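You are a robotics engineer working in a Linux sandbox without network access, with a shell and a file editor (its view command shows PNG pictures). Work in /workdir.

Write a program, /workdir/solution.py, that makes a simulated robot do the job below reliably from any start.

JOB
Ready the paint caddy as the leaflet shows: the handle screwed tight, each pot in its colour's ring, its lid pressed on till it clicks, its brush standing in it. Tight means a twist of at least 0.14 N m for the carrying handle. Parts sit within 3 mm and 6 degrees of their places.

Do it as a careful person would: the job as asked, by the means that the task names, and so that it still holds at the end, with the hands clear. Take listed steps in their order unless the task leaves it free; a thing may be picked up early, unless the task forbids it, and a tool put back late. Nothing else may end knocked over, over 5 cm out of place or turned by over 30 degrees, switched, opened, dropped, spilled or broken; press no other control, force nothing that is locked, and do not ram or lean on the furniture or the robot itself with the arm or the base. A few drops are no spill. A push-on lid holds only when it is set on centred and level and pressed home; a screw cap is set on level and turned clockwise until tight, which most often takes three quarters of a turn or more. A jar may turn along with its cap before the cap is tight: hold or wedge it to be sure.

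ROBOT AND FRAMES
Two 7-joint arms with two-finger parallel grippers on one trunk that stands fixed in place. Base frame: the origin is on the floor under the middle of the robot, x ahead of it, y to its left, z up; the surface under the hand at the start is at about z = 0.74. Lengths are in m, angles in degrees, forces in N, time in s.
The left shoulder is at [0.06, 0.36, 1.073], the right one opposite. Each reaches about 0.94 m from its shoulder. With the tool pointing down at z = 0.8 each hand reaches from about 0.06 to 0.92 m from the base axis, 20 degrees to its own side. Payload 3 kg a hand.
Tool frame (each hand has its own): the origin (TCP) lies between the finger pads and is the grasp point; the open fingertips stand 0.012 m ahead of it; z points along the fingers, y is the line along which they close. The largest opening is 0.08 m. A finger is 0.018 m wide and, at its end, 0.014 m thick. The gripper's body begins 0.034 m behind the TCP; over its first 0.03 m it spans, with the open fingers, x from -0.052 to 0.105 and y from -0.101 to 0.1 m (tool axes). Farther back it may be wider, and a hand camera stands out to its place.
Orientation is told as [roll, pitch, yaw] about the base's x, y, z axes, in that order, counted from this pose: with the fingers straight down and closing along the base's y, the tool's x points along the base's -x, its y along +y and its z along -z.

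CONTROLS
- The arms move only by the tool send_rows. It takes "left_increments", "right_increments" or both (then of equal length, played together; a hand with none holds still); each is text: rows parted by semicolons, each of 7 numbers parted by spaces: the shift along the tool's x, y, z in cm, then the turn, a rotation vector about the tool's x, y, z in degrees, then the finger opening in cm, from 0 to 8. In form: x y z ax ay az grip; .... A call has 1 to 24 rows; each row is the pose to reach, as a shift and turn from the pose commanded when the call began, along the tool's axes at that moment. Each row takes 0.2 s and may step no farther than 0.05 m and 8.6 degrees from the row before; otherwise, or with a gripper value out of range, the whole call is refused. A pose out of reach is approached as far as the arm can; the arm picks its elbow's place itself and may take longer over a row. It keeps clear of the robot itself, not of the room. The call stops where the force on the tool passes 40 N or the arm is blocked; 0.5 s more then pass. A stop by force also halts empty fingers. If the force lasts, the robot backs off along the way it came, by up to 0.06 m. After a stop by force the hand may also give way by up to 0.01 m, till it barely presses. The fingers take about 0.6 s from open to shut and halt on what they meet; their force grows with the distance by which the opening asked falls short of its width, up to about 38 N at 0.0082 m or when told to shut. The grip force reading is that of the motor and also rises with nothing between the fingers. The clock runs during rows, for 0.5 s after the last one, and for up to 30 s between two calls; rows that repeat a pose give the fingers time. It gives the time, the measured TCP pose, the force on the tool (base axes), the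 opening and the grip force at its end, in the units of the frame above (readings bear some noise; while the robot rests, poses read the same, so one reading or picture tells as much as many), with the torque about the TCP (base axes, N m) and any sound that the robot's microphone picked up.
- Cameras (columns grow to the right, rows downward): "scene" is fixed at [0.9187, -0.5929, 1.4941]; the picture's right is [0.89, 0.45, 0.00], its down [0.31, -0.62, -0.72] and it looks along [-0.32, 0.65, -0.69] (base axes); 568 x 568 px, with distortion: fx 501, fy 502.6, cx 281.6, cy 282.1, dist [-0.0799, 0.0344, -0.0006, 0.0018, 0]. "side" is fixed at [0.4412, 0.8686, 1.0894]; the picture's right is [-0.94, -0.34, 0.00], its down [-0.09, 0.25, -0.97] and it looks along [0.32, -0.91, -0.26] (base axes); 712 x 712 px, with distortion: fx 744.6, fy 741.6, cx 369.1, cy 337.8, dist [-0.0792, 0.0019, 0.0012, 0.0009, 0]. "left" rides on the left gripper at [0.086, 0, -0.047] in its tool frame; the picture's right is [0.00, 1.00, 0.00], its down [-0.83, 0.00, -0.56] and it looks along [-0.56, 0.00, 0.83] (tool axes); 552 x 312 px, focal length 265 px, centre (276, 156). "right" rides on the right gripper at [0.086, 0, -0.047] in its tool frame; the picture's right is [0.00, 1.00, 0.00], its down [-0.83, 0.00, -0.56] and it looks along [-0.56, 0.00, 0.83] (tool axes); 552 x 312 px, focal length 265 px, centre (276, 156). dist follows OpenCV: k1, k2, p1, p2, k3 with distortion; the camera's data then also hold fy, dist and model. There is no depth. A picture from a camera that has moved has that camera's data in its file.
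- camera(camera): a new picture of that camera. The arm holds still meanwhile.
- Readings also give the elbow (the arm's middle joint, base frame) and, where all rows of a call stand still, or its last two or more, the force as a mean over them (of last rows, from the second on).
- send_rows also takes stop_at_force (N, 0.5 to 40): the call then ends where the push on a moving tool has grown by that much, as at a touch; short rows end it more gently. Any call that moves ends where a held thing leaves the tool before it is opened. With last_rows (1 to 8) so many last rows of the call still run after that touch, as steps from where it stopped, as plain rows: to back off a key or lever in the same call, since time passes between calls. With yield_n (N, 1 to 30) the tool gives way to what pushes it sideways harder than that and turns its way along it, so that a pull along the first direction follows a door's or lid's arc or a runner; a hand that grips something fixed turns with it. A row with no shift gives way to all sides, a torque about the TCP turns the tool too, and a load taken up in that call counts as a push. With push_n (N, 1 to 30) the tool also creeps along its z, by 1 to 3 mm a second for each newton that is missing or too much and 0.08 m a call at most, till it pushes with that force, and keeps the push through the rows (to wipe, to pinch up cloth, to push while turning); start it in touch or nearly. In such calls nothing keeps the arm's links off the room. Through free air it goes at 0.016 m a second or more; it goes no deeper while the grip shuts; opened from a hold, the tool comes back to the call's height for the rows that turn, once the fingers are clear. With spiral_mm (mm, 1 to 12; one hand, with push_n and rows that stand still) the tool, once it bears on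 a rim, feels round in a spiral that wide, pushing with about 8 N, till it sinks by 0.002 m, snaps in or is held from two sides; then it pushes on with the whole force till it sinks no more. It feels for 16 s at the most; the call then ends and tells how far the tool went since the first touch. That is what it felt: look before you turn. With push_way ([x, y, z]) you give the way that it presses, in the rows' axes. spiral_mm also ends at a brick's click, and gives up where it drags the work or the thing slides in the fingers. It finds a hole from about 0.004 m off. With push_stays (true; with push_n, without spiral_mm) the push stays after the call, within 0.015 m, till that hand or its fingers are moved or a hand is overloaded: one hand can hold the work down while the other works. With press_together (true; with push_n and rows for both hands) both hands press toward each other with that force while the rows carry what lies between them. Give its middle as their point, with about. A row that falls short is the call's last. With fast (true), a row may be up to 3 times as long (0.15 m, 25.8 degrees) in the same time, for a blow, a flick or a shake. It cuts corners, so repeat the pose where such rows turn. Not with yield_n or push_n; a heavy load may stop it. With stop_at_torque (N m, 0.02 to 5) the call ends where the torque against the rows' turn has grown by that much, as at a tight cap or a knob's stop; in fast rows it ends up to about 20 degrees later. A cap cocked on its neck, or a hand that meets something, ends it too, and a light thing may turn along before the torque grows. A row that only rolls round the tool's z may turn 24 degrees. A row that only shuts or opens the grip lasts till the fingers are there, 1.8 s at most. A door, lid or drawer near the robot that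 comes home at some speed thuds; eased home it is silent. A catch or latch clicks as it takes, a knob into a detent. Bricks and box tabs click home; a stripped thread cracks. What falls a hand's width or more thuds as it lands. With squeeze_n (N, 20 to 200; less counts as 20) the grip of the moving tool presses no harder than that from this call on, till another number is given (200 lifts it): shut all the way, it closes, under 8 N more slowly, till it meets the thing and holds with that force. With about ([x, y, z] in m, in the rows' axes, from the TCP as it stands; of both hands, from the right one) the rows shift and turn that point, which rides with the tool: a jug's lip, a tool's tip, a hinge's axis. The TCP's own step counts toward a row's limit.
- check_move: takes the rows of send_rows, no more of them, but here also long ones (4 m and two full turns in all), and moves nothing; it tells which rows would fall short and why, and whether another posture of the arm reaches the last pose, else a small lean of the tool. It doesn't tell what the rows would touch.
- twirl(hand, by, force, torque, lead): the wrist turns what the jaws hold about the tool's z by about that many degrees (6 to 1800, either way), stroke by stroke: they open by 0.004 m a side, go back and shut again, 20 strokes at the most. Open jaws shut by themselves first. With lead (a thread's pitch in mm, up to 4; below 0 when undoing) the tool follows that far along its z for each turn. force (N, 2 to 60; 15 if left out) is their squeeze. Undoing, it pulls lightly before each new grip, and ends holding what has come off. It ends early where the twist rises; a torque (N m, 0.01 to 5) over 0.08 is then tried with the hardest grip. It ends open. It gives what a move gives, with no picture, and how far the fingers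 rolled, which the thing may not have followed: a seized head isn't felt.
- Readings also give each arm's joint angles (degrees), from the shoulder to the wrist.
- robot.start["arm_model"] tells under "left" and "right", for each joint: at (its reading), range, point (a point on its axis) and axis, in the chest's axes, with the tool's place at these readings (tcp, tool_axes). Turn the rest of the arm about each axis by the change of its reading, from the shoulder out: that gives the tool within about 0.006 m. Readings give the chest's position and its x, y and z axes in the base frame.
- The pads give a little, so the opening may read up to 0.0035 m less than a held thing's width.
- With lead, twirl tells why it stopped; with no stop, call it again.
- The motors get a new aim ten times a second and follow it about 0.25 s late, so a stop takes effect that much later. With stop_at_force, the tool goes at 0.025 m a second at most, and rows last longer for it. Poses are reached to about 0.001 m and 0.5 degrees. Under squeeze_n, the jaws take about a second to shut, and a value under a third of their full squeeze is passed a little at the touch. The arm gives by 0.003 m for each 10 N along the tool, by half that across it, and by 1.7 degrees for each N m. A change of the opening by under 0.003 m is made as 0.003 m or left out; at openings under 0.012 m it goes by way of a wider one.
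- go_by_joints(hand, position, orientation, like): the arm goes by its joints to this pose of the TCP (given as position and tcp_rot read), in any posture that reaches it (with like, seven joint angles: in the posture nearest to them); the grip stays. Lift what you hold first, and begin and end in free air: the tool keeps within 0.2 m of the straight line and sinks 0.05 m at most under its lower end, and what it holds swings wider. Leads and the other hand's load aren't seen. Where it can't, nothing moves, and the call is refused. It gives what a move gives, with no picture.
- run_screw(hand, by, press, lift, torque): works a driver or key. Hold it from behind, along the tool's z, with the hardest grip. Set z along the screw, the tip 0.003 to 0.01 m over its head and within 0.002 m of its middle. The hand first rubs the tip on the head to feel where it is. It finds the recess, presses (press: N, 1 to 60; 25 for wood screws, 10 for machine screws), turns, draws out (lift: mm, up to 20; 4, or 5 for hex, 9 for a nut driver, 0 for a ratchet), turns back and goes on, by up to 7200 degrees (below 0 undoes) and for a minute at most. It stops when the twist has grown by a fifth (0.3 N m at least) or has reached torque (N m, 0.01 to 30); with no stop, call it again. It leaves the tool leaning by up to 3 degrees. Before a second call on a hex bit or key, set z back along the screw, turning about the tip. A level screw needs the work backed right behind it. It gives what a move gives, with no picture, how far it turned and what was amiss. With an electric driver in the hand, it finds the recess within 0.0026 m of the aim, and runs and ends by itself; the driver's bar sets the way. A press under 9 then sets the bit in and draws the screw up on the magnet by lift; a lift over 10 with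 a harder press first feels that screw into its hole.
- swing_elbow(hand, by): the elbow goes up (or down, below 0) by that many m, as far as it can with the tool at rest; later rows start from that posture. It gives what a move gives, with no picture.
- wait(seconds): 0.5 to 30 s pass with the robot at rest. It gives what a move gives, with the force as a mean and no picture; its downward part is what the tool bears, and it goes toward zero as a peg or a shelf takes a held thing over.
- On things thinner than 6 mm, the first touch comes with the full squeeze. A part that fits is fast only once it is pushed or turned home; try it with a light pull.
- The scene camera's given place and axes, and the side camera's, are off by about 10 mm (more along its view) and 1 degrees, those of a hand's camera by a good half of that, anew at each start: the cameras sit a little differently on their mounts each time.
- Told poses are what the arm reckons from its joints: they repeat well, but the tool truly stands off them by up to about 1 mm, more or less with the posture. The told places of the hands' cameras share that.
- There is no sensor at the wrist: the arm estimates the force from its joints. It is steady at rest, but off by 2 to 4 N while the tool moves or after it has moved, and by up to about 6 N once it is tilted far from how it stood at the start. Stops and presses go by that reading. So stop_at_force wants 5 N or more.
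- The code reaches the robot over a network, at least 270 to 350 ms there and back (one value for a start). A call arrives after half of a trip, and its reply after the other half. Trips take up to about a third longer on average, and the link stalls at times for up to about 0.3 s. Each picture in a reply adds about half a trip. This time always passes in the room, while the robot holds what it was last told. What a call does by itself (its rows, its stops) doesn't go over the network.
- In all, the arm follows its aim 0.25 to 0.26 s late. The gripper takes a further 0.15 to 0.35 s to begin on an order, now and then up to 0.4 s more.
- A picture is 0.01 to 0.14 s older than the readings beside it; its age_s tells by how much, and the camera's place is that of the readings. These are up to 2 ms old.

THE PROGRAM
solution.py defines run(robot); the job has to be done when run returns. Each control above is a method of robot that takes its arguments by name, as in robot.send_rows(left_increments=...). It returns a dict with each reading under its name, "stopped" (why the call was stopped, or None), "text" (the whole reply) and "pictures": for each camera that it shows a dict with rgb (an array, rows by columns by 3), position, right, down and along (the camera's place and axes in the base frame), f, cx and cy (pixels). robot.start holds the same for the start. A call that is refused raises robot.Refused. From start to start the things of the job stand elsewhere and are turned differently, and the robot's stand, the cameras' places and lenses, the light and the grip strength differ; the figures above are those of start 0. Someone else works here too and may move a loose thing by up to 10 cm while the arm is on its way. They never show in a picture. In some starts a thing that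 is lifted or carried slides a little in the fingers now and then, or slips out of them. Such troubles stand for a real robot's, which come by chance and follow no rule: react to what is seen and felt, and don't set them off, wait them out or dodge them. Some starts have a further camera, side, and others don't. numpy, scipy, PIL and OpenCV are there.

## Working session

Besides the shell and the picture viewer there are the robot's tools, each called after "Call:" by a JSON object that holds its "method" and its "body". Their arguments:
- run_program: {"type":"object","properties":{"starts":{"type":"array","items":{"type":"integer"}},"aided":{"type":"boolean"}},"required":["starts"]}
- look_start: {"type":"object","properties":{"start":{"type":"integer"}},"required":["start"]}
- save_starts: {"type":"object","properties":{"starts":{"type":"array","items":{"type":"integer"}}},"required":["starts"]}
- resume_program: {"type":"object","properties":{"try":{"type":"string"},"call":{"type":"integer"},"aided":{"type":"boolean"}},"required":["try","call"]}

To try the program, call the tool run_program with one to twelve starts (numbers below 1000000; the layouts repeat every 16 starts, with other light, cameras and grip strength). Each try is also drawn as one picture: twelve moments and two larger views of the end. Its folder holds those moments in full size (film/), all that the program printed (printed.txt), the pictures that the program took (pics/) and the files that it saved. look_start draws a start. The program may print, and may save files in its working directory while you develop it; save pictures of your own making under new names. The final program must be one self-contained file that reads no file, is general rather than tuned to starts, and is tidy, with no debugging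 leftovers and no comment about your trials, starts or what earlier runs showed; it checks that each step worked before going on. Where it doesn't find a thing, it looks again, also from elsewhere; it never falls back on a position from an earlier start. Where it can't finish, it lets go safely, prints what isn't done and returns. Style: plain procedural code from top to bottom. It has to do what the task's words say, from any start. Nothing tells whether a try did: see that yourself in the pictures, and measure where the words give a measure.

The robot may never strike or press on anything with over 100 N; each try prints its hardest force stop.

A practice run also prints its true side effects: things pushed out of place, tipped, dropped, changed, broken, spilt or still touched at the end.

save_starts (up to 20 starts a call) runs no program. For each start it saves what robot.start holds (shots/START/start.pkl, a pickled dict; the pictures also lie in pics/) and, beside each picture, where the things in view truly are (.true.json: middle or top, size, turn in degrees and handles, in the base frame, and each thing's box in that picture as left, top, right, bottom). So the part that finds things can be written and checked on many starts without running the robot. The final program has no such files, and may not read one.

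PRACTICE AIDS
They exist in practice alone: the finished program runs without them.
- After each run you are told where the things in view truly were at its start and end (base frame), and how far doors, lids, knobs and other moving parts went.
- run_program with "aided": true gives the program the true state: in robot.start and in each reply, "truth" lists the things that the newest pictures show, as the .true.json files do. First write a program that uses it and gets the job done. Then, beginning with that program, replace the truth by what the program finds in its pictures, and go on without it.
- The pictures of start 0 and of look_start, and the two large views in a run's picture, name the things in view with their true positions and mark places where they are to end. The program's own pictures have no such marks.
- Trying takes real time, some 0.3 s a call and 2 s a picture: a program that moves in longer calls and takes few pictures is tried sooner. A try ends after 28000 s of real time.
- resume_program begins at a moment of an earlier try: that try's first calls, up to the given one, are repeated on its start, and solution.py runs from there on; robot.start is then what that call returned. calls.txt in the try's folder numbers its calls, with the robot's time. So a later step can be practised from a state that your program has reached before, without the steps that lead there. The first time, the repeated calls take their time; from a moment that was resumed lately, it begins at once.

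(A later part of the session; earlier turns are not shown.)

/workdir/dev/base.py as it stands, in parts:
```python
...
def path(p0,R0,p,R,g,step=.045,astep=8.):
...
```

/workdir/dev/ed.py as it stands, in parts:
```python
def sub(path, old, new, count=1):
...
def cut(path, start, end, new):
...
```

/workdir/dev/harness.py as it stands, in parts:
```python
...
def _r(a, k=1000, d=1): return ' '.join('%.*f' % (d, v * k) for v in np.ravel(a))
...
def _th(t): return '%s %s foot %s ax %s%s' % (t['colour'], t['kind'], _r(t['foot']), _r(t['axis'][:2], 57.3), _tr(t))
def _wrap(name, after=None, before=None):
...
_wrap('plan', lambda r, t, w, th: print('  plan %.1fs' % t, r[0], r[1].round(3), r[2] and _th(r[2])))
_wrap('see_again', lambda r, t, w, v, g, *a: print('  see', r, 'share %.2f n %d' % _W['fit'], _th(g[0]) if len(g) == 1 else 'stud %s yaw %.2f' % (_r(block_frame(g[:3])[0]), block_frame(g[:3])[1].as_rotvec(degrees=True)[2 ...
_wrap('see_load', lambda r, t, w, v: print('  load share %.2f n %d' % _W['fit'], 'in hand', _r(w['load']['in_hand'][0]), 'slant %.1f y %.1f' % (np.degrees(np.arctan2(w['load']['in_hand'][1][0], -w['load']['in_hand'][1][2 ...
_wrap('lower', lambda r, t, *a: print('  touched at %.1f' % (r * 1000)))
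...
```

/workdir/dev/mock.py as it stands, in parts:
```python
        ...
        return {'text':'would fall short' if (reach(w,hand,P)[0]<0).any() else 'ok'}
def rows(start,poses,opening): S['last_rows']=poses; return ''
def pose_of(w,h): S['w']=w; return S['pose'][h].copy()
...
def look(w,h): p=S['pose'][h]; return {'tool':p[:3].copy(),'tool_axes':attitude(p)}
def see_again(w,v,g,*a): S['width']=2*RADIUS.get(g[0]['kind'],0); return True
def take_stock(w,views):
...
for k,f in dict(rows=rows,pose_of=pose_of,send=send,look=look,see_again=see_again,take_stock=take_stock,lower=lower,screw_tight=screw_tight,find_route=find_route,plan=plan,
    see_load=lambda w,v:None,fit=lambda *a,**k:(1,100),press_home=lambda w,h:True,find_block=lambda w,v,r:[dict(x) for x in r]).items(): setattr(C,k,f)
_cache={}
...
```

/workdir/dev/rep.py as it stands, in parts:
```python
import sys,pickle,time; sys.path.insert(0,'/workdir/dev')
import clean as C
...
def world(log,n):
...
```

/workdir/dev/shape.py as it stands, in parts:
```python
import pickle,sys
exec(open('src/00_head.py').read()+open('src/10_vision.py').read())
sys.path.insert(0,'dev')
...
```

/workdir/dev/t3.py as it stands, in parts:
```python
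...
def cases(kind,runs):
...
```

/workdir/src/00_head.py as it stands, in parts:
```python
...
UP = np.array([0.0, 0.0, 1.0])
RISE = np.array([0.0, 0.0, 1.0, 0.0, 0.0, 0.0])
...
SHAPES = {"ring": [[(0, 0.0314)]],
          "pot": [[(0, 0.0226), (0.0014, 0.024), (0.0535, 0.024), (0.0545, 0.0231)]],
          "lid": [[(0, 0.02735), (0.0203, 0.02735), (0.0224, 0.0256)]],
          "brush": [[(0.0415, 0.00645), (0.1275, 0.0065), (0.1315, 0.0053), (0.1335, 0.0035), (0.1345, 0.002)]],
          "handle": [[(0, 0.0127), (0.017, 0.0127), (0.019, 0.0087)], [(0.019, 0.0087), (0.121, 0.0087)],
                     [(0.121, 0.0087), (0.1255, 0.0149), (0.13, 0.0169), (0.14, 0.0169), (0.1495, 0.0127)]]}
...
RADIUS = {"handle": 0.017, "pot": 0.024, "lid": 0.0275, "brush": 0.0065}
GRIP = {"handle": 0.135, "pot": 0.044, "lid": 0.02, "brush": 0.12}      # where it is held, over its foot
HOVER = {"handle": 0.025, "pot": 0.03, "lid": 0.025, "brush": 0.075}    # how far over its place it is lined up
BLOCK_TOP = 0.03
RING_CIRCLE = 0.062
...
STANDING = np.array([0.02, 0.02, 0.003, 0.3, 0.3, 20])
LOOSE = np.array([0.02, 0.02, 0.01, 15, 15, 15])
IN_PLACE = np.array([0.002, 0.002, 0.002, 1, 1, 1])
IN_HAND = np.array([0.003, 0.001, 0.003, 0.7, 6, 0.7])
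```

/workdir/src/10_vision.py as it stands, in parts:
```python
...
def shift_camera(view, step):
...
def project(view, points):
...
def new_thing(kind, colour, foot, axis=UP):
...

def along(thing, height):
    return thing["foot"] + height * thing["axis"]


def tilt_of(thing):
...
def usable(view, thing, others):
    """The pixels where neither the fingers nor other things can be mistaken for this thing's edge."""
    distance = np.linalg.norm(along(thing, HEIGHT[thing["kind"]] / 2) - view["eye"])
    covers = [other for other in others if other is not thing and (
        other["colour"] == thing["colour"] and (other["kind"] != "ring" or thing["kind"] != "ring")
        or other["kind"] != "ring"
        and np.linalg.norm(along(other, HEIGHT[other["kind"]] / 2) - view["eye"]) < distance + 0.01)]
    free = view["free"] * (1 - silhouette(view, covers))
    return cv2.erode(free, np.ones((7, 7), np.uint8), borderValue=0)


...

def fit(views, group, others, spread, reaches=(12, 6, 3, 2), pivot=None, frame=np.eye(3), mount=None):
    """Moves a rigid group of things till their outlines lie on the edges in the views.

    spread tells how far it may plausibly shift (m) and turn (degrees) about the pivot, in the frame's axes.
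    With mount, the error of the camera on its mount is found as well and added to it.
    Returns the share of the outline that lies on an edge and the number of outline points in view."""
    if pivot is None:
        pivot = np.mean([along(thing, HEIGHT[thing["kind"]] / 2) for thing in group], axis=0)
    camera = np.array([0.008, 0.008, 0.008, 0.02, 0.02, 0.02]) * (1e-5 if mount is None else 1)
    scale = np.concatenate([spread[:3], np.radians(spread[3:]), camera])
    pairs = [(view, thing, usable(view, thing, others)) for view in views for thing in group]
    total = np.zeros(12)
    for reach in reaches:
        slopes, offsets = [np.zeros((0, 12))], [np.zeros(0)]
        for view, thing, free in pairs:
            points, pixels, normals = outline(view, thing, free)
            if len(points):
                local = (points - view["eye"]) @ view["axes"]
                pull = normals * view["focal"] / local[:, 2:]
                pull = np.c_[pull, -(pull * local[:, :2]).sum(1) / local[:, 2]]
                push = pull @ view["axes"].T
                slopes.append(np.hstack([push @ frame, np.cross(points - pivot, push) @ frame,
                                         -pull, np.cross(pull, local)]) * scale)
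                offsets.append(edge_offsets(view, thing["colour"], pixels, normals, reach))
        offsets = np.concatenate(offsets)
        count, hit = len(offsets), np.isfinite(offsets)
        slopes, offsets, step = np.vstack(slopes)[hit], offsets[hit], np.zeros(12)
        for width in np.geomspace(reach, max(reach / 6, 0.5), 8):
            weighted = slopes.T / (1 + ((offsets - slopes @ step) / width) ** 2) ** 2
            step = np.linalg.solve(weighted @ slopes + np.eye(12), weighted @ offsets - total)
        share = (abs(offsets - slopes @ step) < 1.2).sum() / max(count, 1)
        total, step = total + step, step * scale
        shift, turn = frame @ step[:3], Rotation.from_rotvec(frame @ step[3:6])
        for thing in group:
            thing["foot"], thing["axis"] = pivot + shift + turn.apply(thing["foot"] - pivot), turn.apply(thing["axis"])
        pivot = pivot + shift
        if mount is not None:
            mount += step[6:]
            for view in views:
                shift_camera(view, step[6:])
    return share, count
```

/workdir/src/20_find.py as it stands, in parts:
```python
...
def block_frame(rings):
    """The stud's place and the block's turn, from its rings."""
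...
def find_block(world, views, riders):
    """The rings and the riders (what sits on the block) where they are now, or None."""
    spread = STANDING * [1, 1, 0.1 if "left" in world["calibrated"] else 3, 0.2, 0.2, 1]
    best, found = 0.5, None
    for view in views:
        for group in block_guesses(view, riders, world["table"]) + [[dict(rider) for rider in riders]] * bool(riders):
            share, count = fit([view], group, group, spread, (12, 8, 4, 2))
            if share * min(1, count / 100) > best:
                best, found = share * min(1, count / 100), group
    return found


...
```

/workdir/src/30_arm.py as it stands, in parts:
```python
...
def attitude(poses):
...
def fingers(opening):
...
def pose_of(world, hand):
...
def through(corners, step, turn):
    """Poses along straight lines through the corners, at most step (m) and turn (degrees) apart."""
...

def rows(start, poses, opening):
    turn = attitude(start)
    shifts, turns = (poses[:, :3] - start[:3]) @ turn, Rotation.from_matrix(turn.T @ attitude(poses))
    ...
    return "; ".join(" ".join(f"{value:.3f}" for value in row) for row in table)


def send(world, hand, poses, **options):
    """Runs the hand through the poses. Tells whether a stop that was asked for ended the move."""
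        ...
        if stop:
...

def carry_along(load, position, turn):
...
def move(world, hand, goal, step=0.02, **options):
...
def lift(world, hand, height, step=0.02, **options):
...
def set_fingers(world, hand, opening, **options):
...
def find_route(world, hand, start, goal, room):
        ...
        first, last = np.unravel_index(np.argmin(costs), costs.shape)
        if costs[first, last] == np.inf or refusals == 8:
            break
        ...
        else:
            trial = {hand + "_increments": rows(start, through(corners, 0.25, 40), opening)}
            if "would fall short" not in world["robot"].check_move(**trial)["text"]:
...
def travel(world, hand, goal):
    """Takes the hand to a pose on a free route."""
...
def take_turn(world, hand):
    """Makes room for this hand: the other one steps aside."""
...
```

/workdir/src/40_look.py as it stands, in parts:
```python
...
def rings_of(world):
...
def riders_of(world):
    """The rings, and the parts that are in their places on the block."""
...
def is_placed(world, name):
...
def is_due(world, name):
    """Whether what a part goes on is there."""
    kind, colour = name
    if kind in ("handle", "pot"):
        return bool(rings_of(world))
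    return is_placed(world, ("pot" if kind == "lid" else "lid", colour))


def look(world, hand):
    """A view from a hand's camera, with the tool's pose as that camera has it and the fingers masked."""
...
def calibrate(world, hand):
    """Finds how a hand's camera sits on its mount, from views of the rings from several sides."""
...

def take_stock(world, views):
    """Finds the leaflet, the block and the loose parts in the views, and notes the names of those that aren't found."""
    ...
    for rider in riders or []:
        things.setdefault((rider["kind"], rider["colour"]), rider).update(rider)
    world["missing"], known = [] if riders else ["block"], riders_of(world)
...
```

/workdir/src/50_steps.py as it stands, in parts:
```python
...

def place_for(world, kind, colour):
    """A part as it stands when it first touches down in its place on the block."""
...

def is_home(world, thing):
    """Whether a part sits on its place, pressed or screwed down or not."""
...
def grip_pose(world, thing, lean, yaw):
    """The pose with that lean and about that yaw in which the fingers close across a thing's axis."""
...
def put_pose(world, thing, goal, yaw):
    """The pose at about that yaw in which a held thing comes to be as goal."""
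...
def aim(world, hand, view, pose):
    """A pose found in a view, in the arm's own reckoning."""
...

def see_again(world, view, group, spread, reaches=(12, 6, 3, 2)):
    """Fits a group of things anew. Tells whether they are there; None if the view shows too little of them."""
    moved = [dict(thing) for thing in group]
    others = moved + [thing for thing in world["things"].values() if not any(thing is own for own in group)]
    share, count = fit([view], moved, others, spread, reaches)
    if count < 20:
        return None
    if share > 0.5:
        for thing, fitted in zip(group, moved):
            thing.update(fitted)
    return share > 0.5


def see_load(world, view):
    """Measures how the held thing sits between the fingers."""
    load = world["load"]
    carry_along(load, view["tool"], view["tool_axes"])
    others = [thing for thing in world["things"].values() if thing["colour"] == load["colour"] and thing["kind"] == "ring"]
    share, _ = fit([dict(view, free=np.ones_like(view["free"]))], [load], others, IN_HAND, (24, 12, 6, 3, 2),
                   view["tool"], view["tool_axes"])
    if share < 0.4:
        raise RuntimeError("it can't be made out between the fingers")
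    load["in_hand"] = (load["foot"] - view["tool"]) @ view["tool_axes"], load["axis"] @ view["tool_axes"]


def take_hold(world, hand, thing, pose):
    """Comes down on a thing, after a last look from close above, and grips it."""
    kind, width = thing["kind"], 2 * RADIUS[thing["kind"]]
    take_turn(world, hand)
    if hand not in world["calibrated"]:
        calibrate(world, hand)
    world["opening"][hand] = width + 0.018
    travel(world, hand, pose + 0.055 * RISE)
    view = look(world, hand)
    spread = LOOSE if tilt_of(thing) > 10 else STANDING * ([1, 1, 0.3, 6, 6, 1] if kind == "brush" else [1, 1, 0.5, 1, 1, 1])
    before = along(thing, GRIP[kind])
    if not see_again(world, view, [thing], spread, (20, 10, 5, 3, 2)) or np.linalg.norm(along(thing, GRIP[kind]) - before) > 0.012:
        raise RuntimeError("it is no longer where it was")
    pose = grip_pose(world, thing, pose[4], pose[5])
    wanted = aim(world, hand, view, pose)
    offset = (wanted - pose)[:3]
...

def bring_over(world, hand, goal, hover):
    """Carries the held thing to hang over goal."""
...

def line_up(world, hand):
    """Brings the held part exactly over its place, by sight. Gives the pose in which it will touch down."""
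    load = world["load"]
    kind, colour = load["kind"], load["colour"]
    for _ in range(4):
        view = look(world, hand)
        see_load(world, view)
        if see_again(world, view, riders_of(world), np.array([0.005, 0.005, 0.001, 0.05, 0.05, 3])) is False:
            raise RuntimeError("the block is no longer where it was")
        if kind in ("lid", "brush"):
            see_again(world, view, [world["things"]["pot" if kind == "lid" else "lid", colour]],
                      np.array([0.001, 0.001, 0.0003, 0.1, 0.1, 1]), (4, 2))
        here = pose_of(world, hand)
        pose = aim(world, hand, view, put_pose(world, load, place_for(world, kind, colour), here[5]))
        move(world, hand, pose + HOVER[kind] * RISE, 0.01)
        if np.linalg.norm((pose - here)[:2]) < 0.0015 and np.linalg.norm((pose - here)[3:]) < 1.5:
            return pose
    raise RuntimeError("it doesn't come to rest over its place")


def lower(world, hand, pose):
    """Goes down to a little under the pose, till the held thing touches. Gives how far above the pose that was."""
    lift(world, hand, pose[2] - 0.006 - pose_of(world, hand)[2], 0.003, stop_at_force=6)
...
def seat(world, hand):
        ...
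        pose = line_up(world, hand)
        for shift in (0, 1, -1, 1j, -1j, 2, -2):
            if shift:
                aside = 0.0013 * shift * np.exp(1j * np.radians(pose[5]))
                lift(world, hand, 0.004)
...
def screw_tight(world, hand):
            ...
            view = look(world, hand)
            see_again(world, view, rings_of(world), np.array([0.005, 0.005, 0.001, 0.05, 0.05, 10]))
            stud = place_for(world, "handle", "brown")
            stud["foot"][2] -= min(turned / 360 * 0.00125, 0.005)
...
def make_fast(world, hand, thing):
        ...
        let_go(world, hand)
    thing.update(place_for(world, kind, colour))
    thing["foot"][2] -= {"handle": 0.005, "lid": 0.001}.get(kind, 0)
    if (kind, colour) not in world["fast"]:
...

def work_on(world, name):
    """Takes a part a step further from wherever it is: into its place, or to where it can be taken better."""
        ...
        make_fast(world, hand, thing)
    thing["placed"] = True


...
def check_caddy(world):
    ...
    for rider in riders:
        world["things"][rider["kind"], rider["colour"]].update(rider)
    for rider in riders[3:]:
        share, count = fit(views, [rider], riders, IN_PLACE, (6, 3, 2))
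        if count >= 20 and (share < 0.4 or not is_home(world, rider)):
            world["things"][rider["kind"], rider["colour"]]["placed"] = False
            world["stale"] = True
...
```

```bash
cd /workdir && python3 - <<'EOF'
import sys; sys.path.insert(0,'/workdir/dev')
from ed import *
# --- fit with a sheen term
sub('10_vision.py','pivot=None, frame=np.eye(3), mount=None):','pivot=None, frame=np.eye(3), mount=None, sheen=0.0):')
sub('10_vision.py','''    With mount, the error''','''    sheen tells by how much (m) a gleam along a thing's flanks may make it look thinner.
    With mount, the error''')
sub('10_vision.py','np.radians(spread[3:]), camera])','np.radians(spread[3:]), camera, [sheen]])')
sub('10_vision.py','total = np.zeros(12)','total = np.zeros(13)')
sub('10_vision.py','[np.zeros((0, 12))]','[np.zeros((0, 13))]')
sub('10_vision.py','''                slopes.append(np.hstack([push @ frame, np.cross(points - pivot, push) @ frame,
                                         -pull, np.cross(pull, local)]) * scale)
''','''                rims = [height for profile in SHAPES[thing["kind"]] for height, _ in profile]
                flank = abs(((points - thing["foot"]) @ thing["axis"])[:, None] - rims).min(1) > 0.001
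                slopes.append(np.c_[push @ frame, np.cross(points - pivot, push) @ frame, -pull, np.cross(pull, local),
                                    flank * view["focal"][0] / local[:, 2]] * scale)
''')
sub('10_vision.py','offsets[hit], np.zeros(12)','offsets[hit], np.zeros(13)')
sub('10_vision.py','np.eye(12)','np.eye(13)')
sub('10_vision.py','total, step = total + step, step * scale','total, step = total + np.append(step[:12], 0), step * scale')
sub('10_vision.py','mount += step[6:]','mount += step[6:12]')
sub('10_vision.py','shift_camera(view, step[6:])','shift_camera(view, step[6:12])')
# handle and brushes ride along but give no outline in a group
sub('10_vision.py','''    pairs = [(view, thing, usable(view, thing, others)) for view in views for thing in group]
''','''    shown = [thing for thing in group if len(group) == 1 or thing["kind"] not in ("handle", "brush")]
    pairs = [(view, thing, usable(view, thing, others)) for view in views for thing in shown]
''')
sub('10_vision.py','''    With mount, the error''','''    Handles and brushes only ride along in a group, as their edges or places are less sure.
    With mount, the error''')
sub('00_head.py','''IN_PLACE = np.array([0.002, 0.002, 0.002, 1, 1, 1])
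IN_HAND = np.array([0.003, 0.001, 0.003, 0.7, 6, 0.7])
''','''NUDGED = np.array([0.004, 0.004, 0.0003, 0.05, 0.05, 3])
IN_PLACE = np.array([0.002, 0.002, 0.002, 1, 1, 1])
SLID = np.array([0.001, 0.0005, 0.005, 0.5, 3, 0.5])    # across the fingers' pads, between them, along its own axis
''')
# --- unwrapped rotation vectors for check_move
cut('30_arm.py','def rows(','def send(','''def rows(start, poses, opening, unwound=False):
    """Poses as the text of rows. Unwound, the rotation vectors count on past a half turn."""
    turn = attitude(start)
    shifts = (poses[:, :3] - start[:3]) @ turn
    turns = Rotation.from_matrix(turn.T @ attitude(poses)).as_rotvec(degrees=True)
    for index in range(1, len(turns) * unwound):
        if np.linalg.norm(turns[index] - turns[index - 1]) > 200:
            turns[index] *= 1 - 360 / max(np.linalg.norm(turns[index]), 1e-6)
    table = np.c_[100 * shifts, turns, np.full(len(poses), min(100 * opening, 8))]
    return "; ".join(" ".join(f"{value:.3f}" for value in row) for row in table)


''')
sub('30_arm.py','rows(start, through(corners, 0.25, 40), opening)','rows(start, through(corners, 0.25, 40), opening, unwound=True)')
sub('30_arm.py','refusals == 8','refusals == 5')
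sub('/workdir/dev/mock.py','def rows(start,poses,opening):','def rows(start,poses,opening,**k):')

cut('50_steps.py','def see_again(','def bring_over','''def see_again(world, view, group, spread, reaches=(12, 6, 3, 2)):
    """Fits a group of things anew. Gives them as they are now seen (as they were, if too little of them shows),
    or None if they aren't there."""
    moved = [dict(thing) for thing in group]
    names = [(thing["kind"], thing["colour"]) for thing in group]
    others = moved + [thing for name, thing in world["things"].items() if name not in names]
    share, count = fit([view], moved, others, spread, reaches, sheen=0.0003)
    return group if count < 20 else moved if share > 0.5 else None


def follow_block(world, view):
    """Keeps track of the block, which slides easily."""
    riders = riders_of(world)
    seen = see_again(world, view, riders, NUDGED)
    if seen is None:
        raise RuntimeError("the block is no longer where it was")
    for rider, moved in zip(riders, seen):
        rider.update(moved)


def fit_load(world, view, load, spread, frame):
    rings = [ring for ring in rings_of(world) if ring["colour"] == load["colour"]]
    view = dict(view, free=np.ones_like(view["free"]))
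    share, count = fit([view], [load], rings, spread, (20, 10, 5, 3, 2), view["tool"], frame, sheen=0.0005)
    load["in_hand"] = (load["foot"] - view["tool"]) @ view["tool_axes"], load["axis"] @ view["tool_axes"]
    return share * min(1, count / 40)


def see_load(world, view):
    """Looks whether the held thing has slid or swung between the fingers. Tells whether it can be made out."""
    load, tool, between = world["load"], view["tool"], view["tool_axes"][:, 1]
    carry_along(load, tool, view["tool_axes"])
    best, found = 0.4, None
    for swing in (0, 12, -12, 25, -25, 45, -45):
        turn = Rotation.from_rotvec(np.radians(swing) * between)
        guess = dict(load, foot=tool + turn.apply(load["foot"] - tool), axis=turn.apply(load["axis"]))
        share = fit_load(world, view, guess, SLID, np.c_[np.cross(between, guess["axis"]), between, guess["axis"]])
        if share > best + 0.05 * bool(found):
            best, found = share, guess
        if best > 0.6:
            break
    end = SHAPES[load["kind"]][0][0][0]
    if found and np.linalg.norm(project(view, along(found, end)) - project(view, along(load, end))) > 3:
        load.update(found)
    return found is not None


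def take_hold(world, hand, thing, pose):
    """Comes down on a thing, after a last look from close above, and grips it."""
    kind, width = thing["kind"], 2 * RADIUS[thing["kind"]]
    take_turn(world, hand)
    if hand not in world["calibrated"]:
        calibrate(world, hand)
    world["opening"][hand] = width + 0.018
    travel(world, hand, pose + 0.055 * RISE)
    view, spread = look(world, hand), LOOSE
    if tilt_of(thing) < 4 and abs(thing["foot"][2] - world["table"] - TRAY_FLOOR) < 0.006:
        spread = STANDING * [1, 1, 0.3, 1, 1, 1]
        if kind == "brush":
            thing["foot"][2], thing["axis"], spread[2] = world["table"] + TRAY_FLOOR, UP, 0.0002
    seen = see_again(world, view, [thing], spread, (20, 10, 5, 3, 2))
    if seen is None or seen[0] is thing or np.linalg.norm(seen[0]["foot"] - thing["foot"]) > 0.012:
        raise RuntimeError("it is no longer where it was")
    thing.update(seen[0], sunk=0)
    pose = grip_pose(world, thing, pose[4], pose[5])
    wanted = aim(world, hand, view, pose)
    move(world, hand, wanted + 0.04 * RISE)
    if move(world, hand, wanted, stop_at_force=8):
        lift(world, hand, 0.002)
        if pose_of(world, hand)[2] > wanted[2] + 0.007:
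            raise RuntimeError("the fingers met something on the way down")
    set_fingers(world, hand, 0, squeeze_n=200)
    if abs(world["reading"][hand + "_opening"] - width + 0.001) > 0.004:
        raise RuntimeError("the fingers missed it")
    view = look(world, hand)
    between = view["tool_axes"][:, 1]
    thing["foot"] = thing["foot"] - between * ((along(thing, GRIP[kind]) - view["tool"]) @ between)
    fit_load(world, view, thing, NUDGED * [0.5, 0.5, 1, 4, 4, 1] if tilt_of(thing) < 4 else IN_PLACE, np.eye(3))
    world["load"] = thing


''')
cut('50_steps.py','def line_up(','def lower(','''def line_up(world, hand):
    """Brings the held part exactly over its place, by sight. Gives the pose in which it will touch down."""
    load = world["load"]
    kind, colour = load["kind"], load["colour"]
    for _ in range(4):
        view = look(world, hand)
        if not see_load(world, view):
            raise RuntimeError("it can't be made out between the fingers")
        follow_block(world, view)
        goal = place_for(world, kind, colour)
        if kind in STANDS_ON:
            seen = see_again(world, view, [world["things"][STANDS_ON[kind], colour]], NUDGED * 0.4, (6, 3, 2))
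            goal["foot"][:2] = (seen or [goal])[0]["foot"][:2]
        here = pose_of(world, hand)
        pose = aim(world, hand, view, put_pose(world, load, goal, here[5]))
        move(world, hand, pose + HOVER[kind] * RISE, 0.01)
        if np.linalg.norm((pose - here)[:2]) < 0.003 and np.linalg.norm((pose - here)[3:]) < 1.5:
            return pose
    raise RuntimeError("it doesn't come to rest over its place")


''')
sub('00_head.py','BLOCK_TOP = 0.03','STANDS_ON = {"lid": "pot", "brush": "lid"}\nTRAY_FLOOR = 0.004\nBLOCK_TOP = 0.03')
sub('40_look.py','''    kind, colour = name
    if kind in ("handle", "pot"):
        return bool(rings_of(world))
    return is_placed(world, ("pot" if kind == "lid" else "lid", colour))
''','''    kind, colour = name
    return is_placed(world, (STANDS_ON[kind], colour)) if kind in STANDS_ON else bool(rings_of(world))
''')
cut('50_steps.py','def place_for(','def is_home','''def place_for(world, kind, colour, driven=False):
    """A part as it stands when it first touches down in its place on the block, or once it is driven home."""
    base = block_frame(rings_of(world))[0] if kind == "handle" else world["things"]["ring", colour]["foot"]
    foot = base + (SEAT[kind] + (0 if driven else DRIVE.get(kind, 0))) * UP
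    return dict(new_thing(kind, colour, foot), sunk=base[2] + {"pot": 0.002, "brush": 0.056}.get(kind, -1))


''')
sub('00_head.py','STANDS_ON =','''SEAT = {"handle": 0, "pot": -0.018, "lid": 0.0295, "brush": -0.014}     # its foot at last, over the block's top
DRIVE = {"handle": 0.005, "lid": 0.001}                                 # how far it is screwed or pressed down
STANDS_ON =''')
sub('50_steps.py','''        for shift in (0, 1, -1, 1j, -1j, 2, -2):
            if shift:
                aside = 0.0013 * shift''','''        for shift in (0, -1, 1, 1j, -1j, -2, 2, -3, 3):
            if shift:
                aside = 0.0014 * shift''')
sub('50_steps.py','''            see_again(world, view, rings_of(world), np.array([0.005, 0.005, 0.001, 0.05, 0.05, 10]))
''','''            follow_block(world, view)
''')
cut('50_steps.py','''    thing.update(place_for(world, kind, colour))
    thing["foot"][2] -=''','def work_on','''    thing.update(place_for(world, kind, colour, driven=True))
    if (kind, colour) not in world["fast"]:
        raise RuntimeError("it isn't fast")
    view = look(world, hand)
    follow_block(world, view)
    thing.update(place_for(world, kind, colour, driven=True))
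    seen = see_again(world, view, [thing], IN_PLACE, (8, 4, 2))
    if seen is None or seen[0] is thing or not is_home(world, seen[0]):
        raise RuntimeError("it doesn't sit as it should")


''')
sub('50_steps.py','''    thing["placed"] = True
''','''    thing.update(place_for(world, *name, driven=True), placed=True)
''')
sub('50_steps.py','''    view = look(world, hand)
    see_load(world, view)
    pose = aim(world, hand, view, put_pose(world, world["load"], stop''','''    view = look(world, hand)
    see_load(world, view)
    pose = aim(world, hand, view, put_pose(world, world["load"], stop''')
sub('50_steps.py','''    for rider in riders[3:]:
        share, count''','''    for rider in map(dict, riders[3:]):
        share, count''')
sub('50_steps.py','''fit(views, [rider], riders, IN_PLACE, (6, 3, 2))''','''fit(views, [rider], riders, IN_PLACE, (6, 3, 2), sheen=0.0003)''')
sub('10_vision.py','''covers = [other for other in others if other is not thing and (''','''covers = [other for other in others if name_of(other) != name_of(thing) and (''')
sub('10_vision.py','''def along(''','''def name_of(thing):
    return thing["kind"], thing["colour"]


def along(''')
sub('50_steps.py','''    names = [(thing["kind"], thing["colour"]) for thing in group]
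    others = moved + [thing for name, thing in world["things"].items() if name not in names]
    share, count = fit([view], moved, others, spread''','''    share, count = fit([view], moved, list(world["things"].values()), spread''')
sub('50_steps.py','''world["things"][rider["kind"], rider["colour"]].update(rider)''','''world["things"][name_of(rider)].update(rider)''')
sub('50_steps.py','''world["things"][rider["kind"], rider["colour"]]["placed"]''','''world["things"][name_of(rider)]["placed"]''')
sub('40_look.py','''things.setdefault((rider["kind"], rider["colour"]), rider)''','''things.setdefault(name_of(rider), rider)''')
sub('20_find.py','''0.1 if "left" in world["calibrated"] else 3, 0.2, 0.2, 1]''','''0.05 if "left" in world["calibrated"] else 3, 0.05, 0.05, 1]''')
H='/workdir/dev/harness.py'
cut(H,"_wrap('see_again'","_wrap('see_load'","""_wrap('see_again', lambda r, t, w, v, g, *a: print('  see', 'NOT' if r is None else 'few' if r is g else 'ok', '%.2f n %d' % _W['fit'], _th((r or g)[0]) if len(g) == 1 else 'stud %s yaw %.2f' % (_r(block_frame((r or g)[:3])[0]), block_frame((r or g)[:3])[1].as_rotvec(degrees=True)[2])))
_wrap('take_hold', lambda r, t, w, h, th, p: print('  held %.2f n %d' % _W['fit'], 'in hand', _r(th['in_hand'][0]), 'slant %.1f' % np.degrees(np.arctan2(th['in_hand'][1][0], -th['in_hand'][1][2])), _th(th)))
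""")
sub(H,"t > 1.5","t > 5")
sub('/workdir/dev/mock.py',"0); return True","0); return [dict(x) for x in g]")
sub('/workdir/dev/mock.py',"see_load=lambda w,v:None","see_load=lambda w,v:True,fit_load=fit_load")
sub('/workdir/dev/mock.py',"def take_stock","def fit_load(w,v,l,*a): l['in_hand']=(l['foot']-v['tool'])@v['tool_axes'],l['axis']@v['tool_axes']\ndef take_stock")
EOF
dev/build.sh; python3 dev/mock.py 14 | cut -c1-200
cat > dev/t5.py <<'EOF'
from rep import *
from t3 import cases
for kind in ('handle','pot','lid','brush'):
  for run,log,n,w in cases(kind,('012_start1','014_start8','014_start14')):
    v=view(log,n); l=w['load']; carry_along(l,v['tool'],v['tool_axes'])
    s0=np.degrees(np.arctan2(l['in_hand'][1][0],-l['in_hand'][1][2])); f0=l['foot'].copy()
    g=dict(l); b=v['tool_axes'][:,1]; sh=fit_load(w,v,g,SLID,np.c_[np.cross(b,g['axis']),b,g['axis']]); s1=np.degrees(np.arctan2(g['in_hand'][1][0],-g['in_hand'][1][2]))
    end=SHAPES[kind][0][0][0]; px=np.linalg.norm(project(v,along(g,end))-project(v,along(l,end)))
    h=dict(l); sh2=fit_load(w,v,h,NUDGED*[.5,.5,1,4,4,1],np.eye(3))
    if n<500 or run[:3]=='012': print(run[:3],n,kind,l['colour'][:3],'slid: %.2f dslant %.1f px %.1f'%(sh,s1-s0,px),((g['foot']-f0)*1000).round(1),'| grip: %.2f'%sh2,((h['foot']-f0)*1000).round(1))
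EOF
cd dev; python3 t5.py
```

```text
1209 dev/clean.py
The paint caddy is ready.
14 plans l l l l l l r r* l l l checks 44 routes 44 6.2s max 0.9 sim 333 real 16
012 481 handle bro slid: 0.90 dslant -0.3 px 2.4 [-1.2 -1.3 -0.2] | grip: 0.89 [-1.2 -1.3  0. ]
014 59 handle bro slid: 0.88 dslant -0.4 px 1.6 [-0.7 -1.2  0. ] | grip: 0.90 [-0.6 -1.   0.1]
014 59 handle bro slid: 0.84 dslant -0.6 px 2.5 [-0.2 -1.7 -0.4] | grip: 0.83 [-0.2 -1.6  0.1]
012 547 pot red slid: 0.90 dslant -0.0 px 4.5 [ 0.2  0.3 -2. ] | grip: 0.94 [ 1.5  2.1 -0.1]
012 583 pot yel slid: 0.93 dslant -0.4 px 1.8 [-0.8  0.2 -0.3] | grip: 0.93 [-1.   0.1 -0. ]
012 600 pot blu slid: 0.84 dslant 2.0 px 0.6 [ 1.4 -0.4 -0.9] | grip: 0.75 [-0.4 -0.  -0. ]
014 135 pot blu slid: 0.90 dslant 0.3 px 1.7 [-0.5  0.2 -0.6] | grip: 0.88 [-0.6 -0.7 -0. ]
014 153 pot yel slid: 1.00 dslant -0.3 px 1.7 [ 0.1  0.8 -0.3] | grip: 1.00 [-0.1  0.9 -0. ]
014 168 pot red slid: 0.74 dslant -0.3 px 0.8 [-0.1  0.3 -0.2] | grip: 0.73 [-0.2  0.3 -0. ]
014 159 pot red slid: 0.86 dslant 0.3 px 1.3 [-0.4  0.2  0.4] | grip: 0.84 [-0.4 -0.1  0. ]
014 177 pot yel slid: 0.93 dslant -0.1 px 1.0 [-0.  -0.4 -0.1] | grip: 0.92 [-0.1 -0.6  0. ]
014 192 pot blu slid: 0.76 dslant 1.8 px 2.1 [ 0.1 -1.5 -1.7] | grip: 0.49 [-0.5  1.3 -0.1]
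012 617 lid red slid: 0.65 dslant -0.7 px 5.2 [-0.2 -0.3 -2.1] | grip: 0.50 [ 0.6  2.2 -0.3]
012 700 lid yel slid: 0.70 dslant -0.3 px 2.0 [-0.4 -0.2 -0.6] | grip: 0.71 [-0.4 -0.2 -0.5]
012 722 lid blu slid: 0.70 dslant -0.4 px 1.0 [-0.2 -0.1 -0.2] | grip: 0.67 [-0.3 -0.1 -0. ]
014 187 lid blu slid: 0.94 dslant -0.6 px 1.2 [ 0.5  0.1 -0.3] | grip: 0.94 [ 0.5  0.2 -0.1]
014 212 lid yel slid: 0.73 dslant -0.4 px 1.8 [ 0.3  0.1 -0.6] | grip: 0.74 [ 0.2  0.2 -0.4]
014 237 lid red slid: 0.69 dslant -0.8 px 1.4 [-0.4  0.3 -0.4] | grip: 0.67 [-0.   0.2 -0.5]
014 231 lid red slid: 0.56 dslant -0.3 px 2.7 [-0.2  0.6 -0.7] | grip: 0.63 [-0.   1.2 -0.2]
014 252 lid yel slid: 0.76 dslant -0.3 px 0.5 [-0.2 -0.3 -0.1] | grip: 0.76 [-0.1 -0.3  0. ]
014 273 lid blu slid: 0.66 dslant -0.6 px 2.1 [ 0.2 -0.6 -0.7] | grip: 0.68 [ 0.5 -0.8 -0.8]
012 757 brush yel slid: 0.89 dslant -2.0 px 2.9 [-3.8 -1.4  0.6] | grip: 0.90 [-1.7 -0.6 -0. ]
012 783 brush blu slid: 0.89 dslant -2.8 px 6.4 [-2.   5.6 -0.4] | grip: 0.90 [-1.4  3.8 -0.1]
014 257 brush blu slid: 0.98 dslant -0.5 px 1.5 [-0.5 -0.8 -0.4] | grip: 0.98 [-0.5 -0.9 -0. ]
014 278 brush yel slid: 0.82 dslant -0.8 px 1.7 [-1.   1.4 -0.1] | grip: 0.81 [-0.5  0.9 -0. ]
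014 298 brush red slid: 0.95 dslant 0.1 px 1.3 [ 0.   0.2 -1.1] | grip: 0.93 [-0.7 -0.5 -0. ]
014 294 brush red slid: 0.98 dslant -1.2 px 1.3 [0.1 1.  2.5] | grip: 0.97 [0.1 0.4 0.1]
014 312 brush red slid: 0.89 dslant -1.4 px 3.4 [-0.3  2.8 -0.6] | grip: 0.86 [-0.3  2.4 -0.1]
014 337 brush yel slid: 0.96 dslant -1.6 px 2.9 [-3.  -1.6  0.3] | grip: 0.91 [-1.6 -0.7 -0. ]
014 363 brush blu slid: 0.92 dslant 0.2 px 3.2 [-0.8 -0.7 -0.8] | grip: 0.92 [-1.4  0.4 -0. ]
014 443 brush blu slid: 0.87 dslant -0.7 px 1.7 [-0.5  1.5 -0.2] | grip: 0.86 [-0.5  1.2 -0. ]
```

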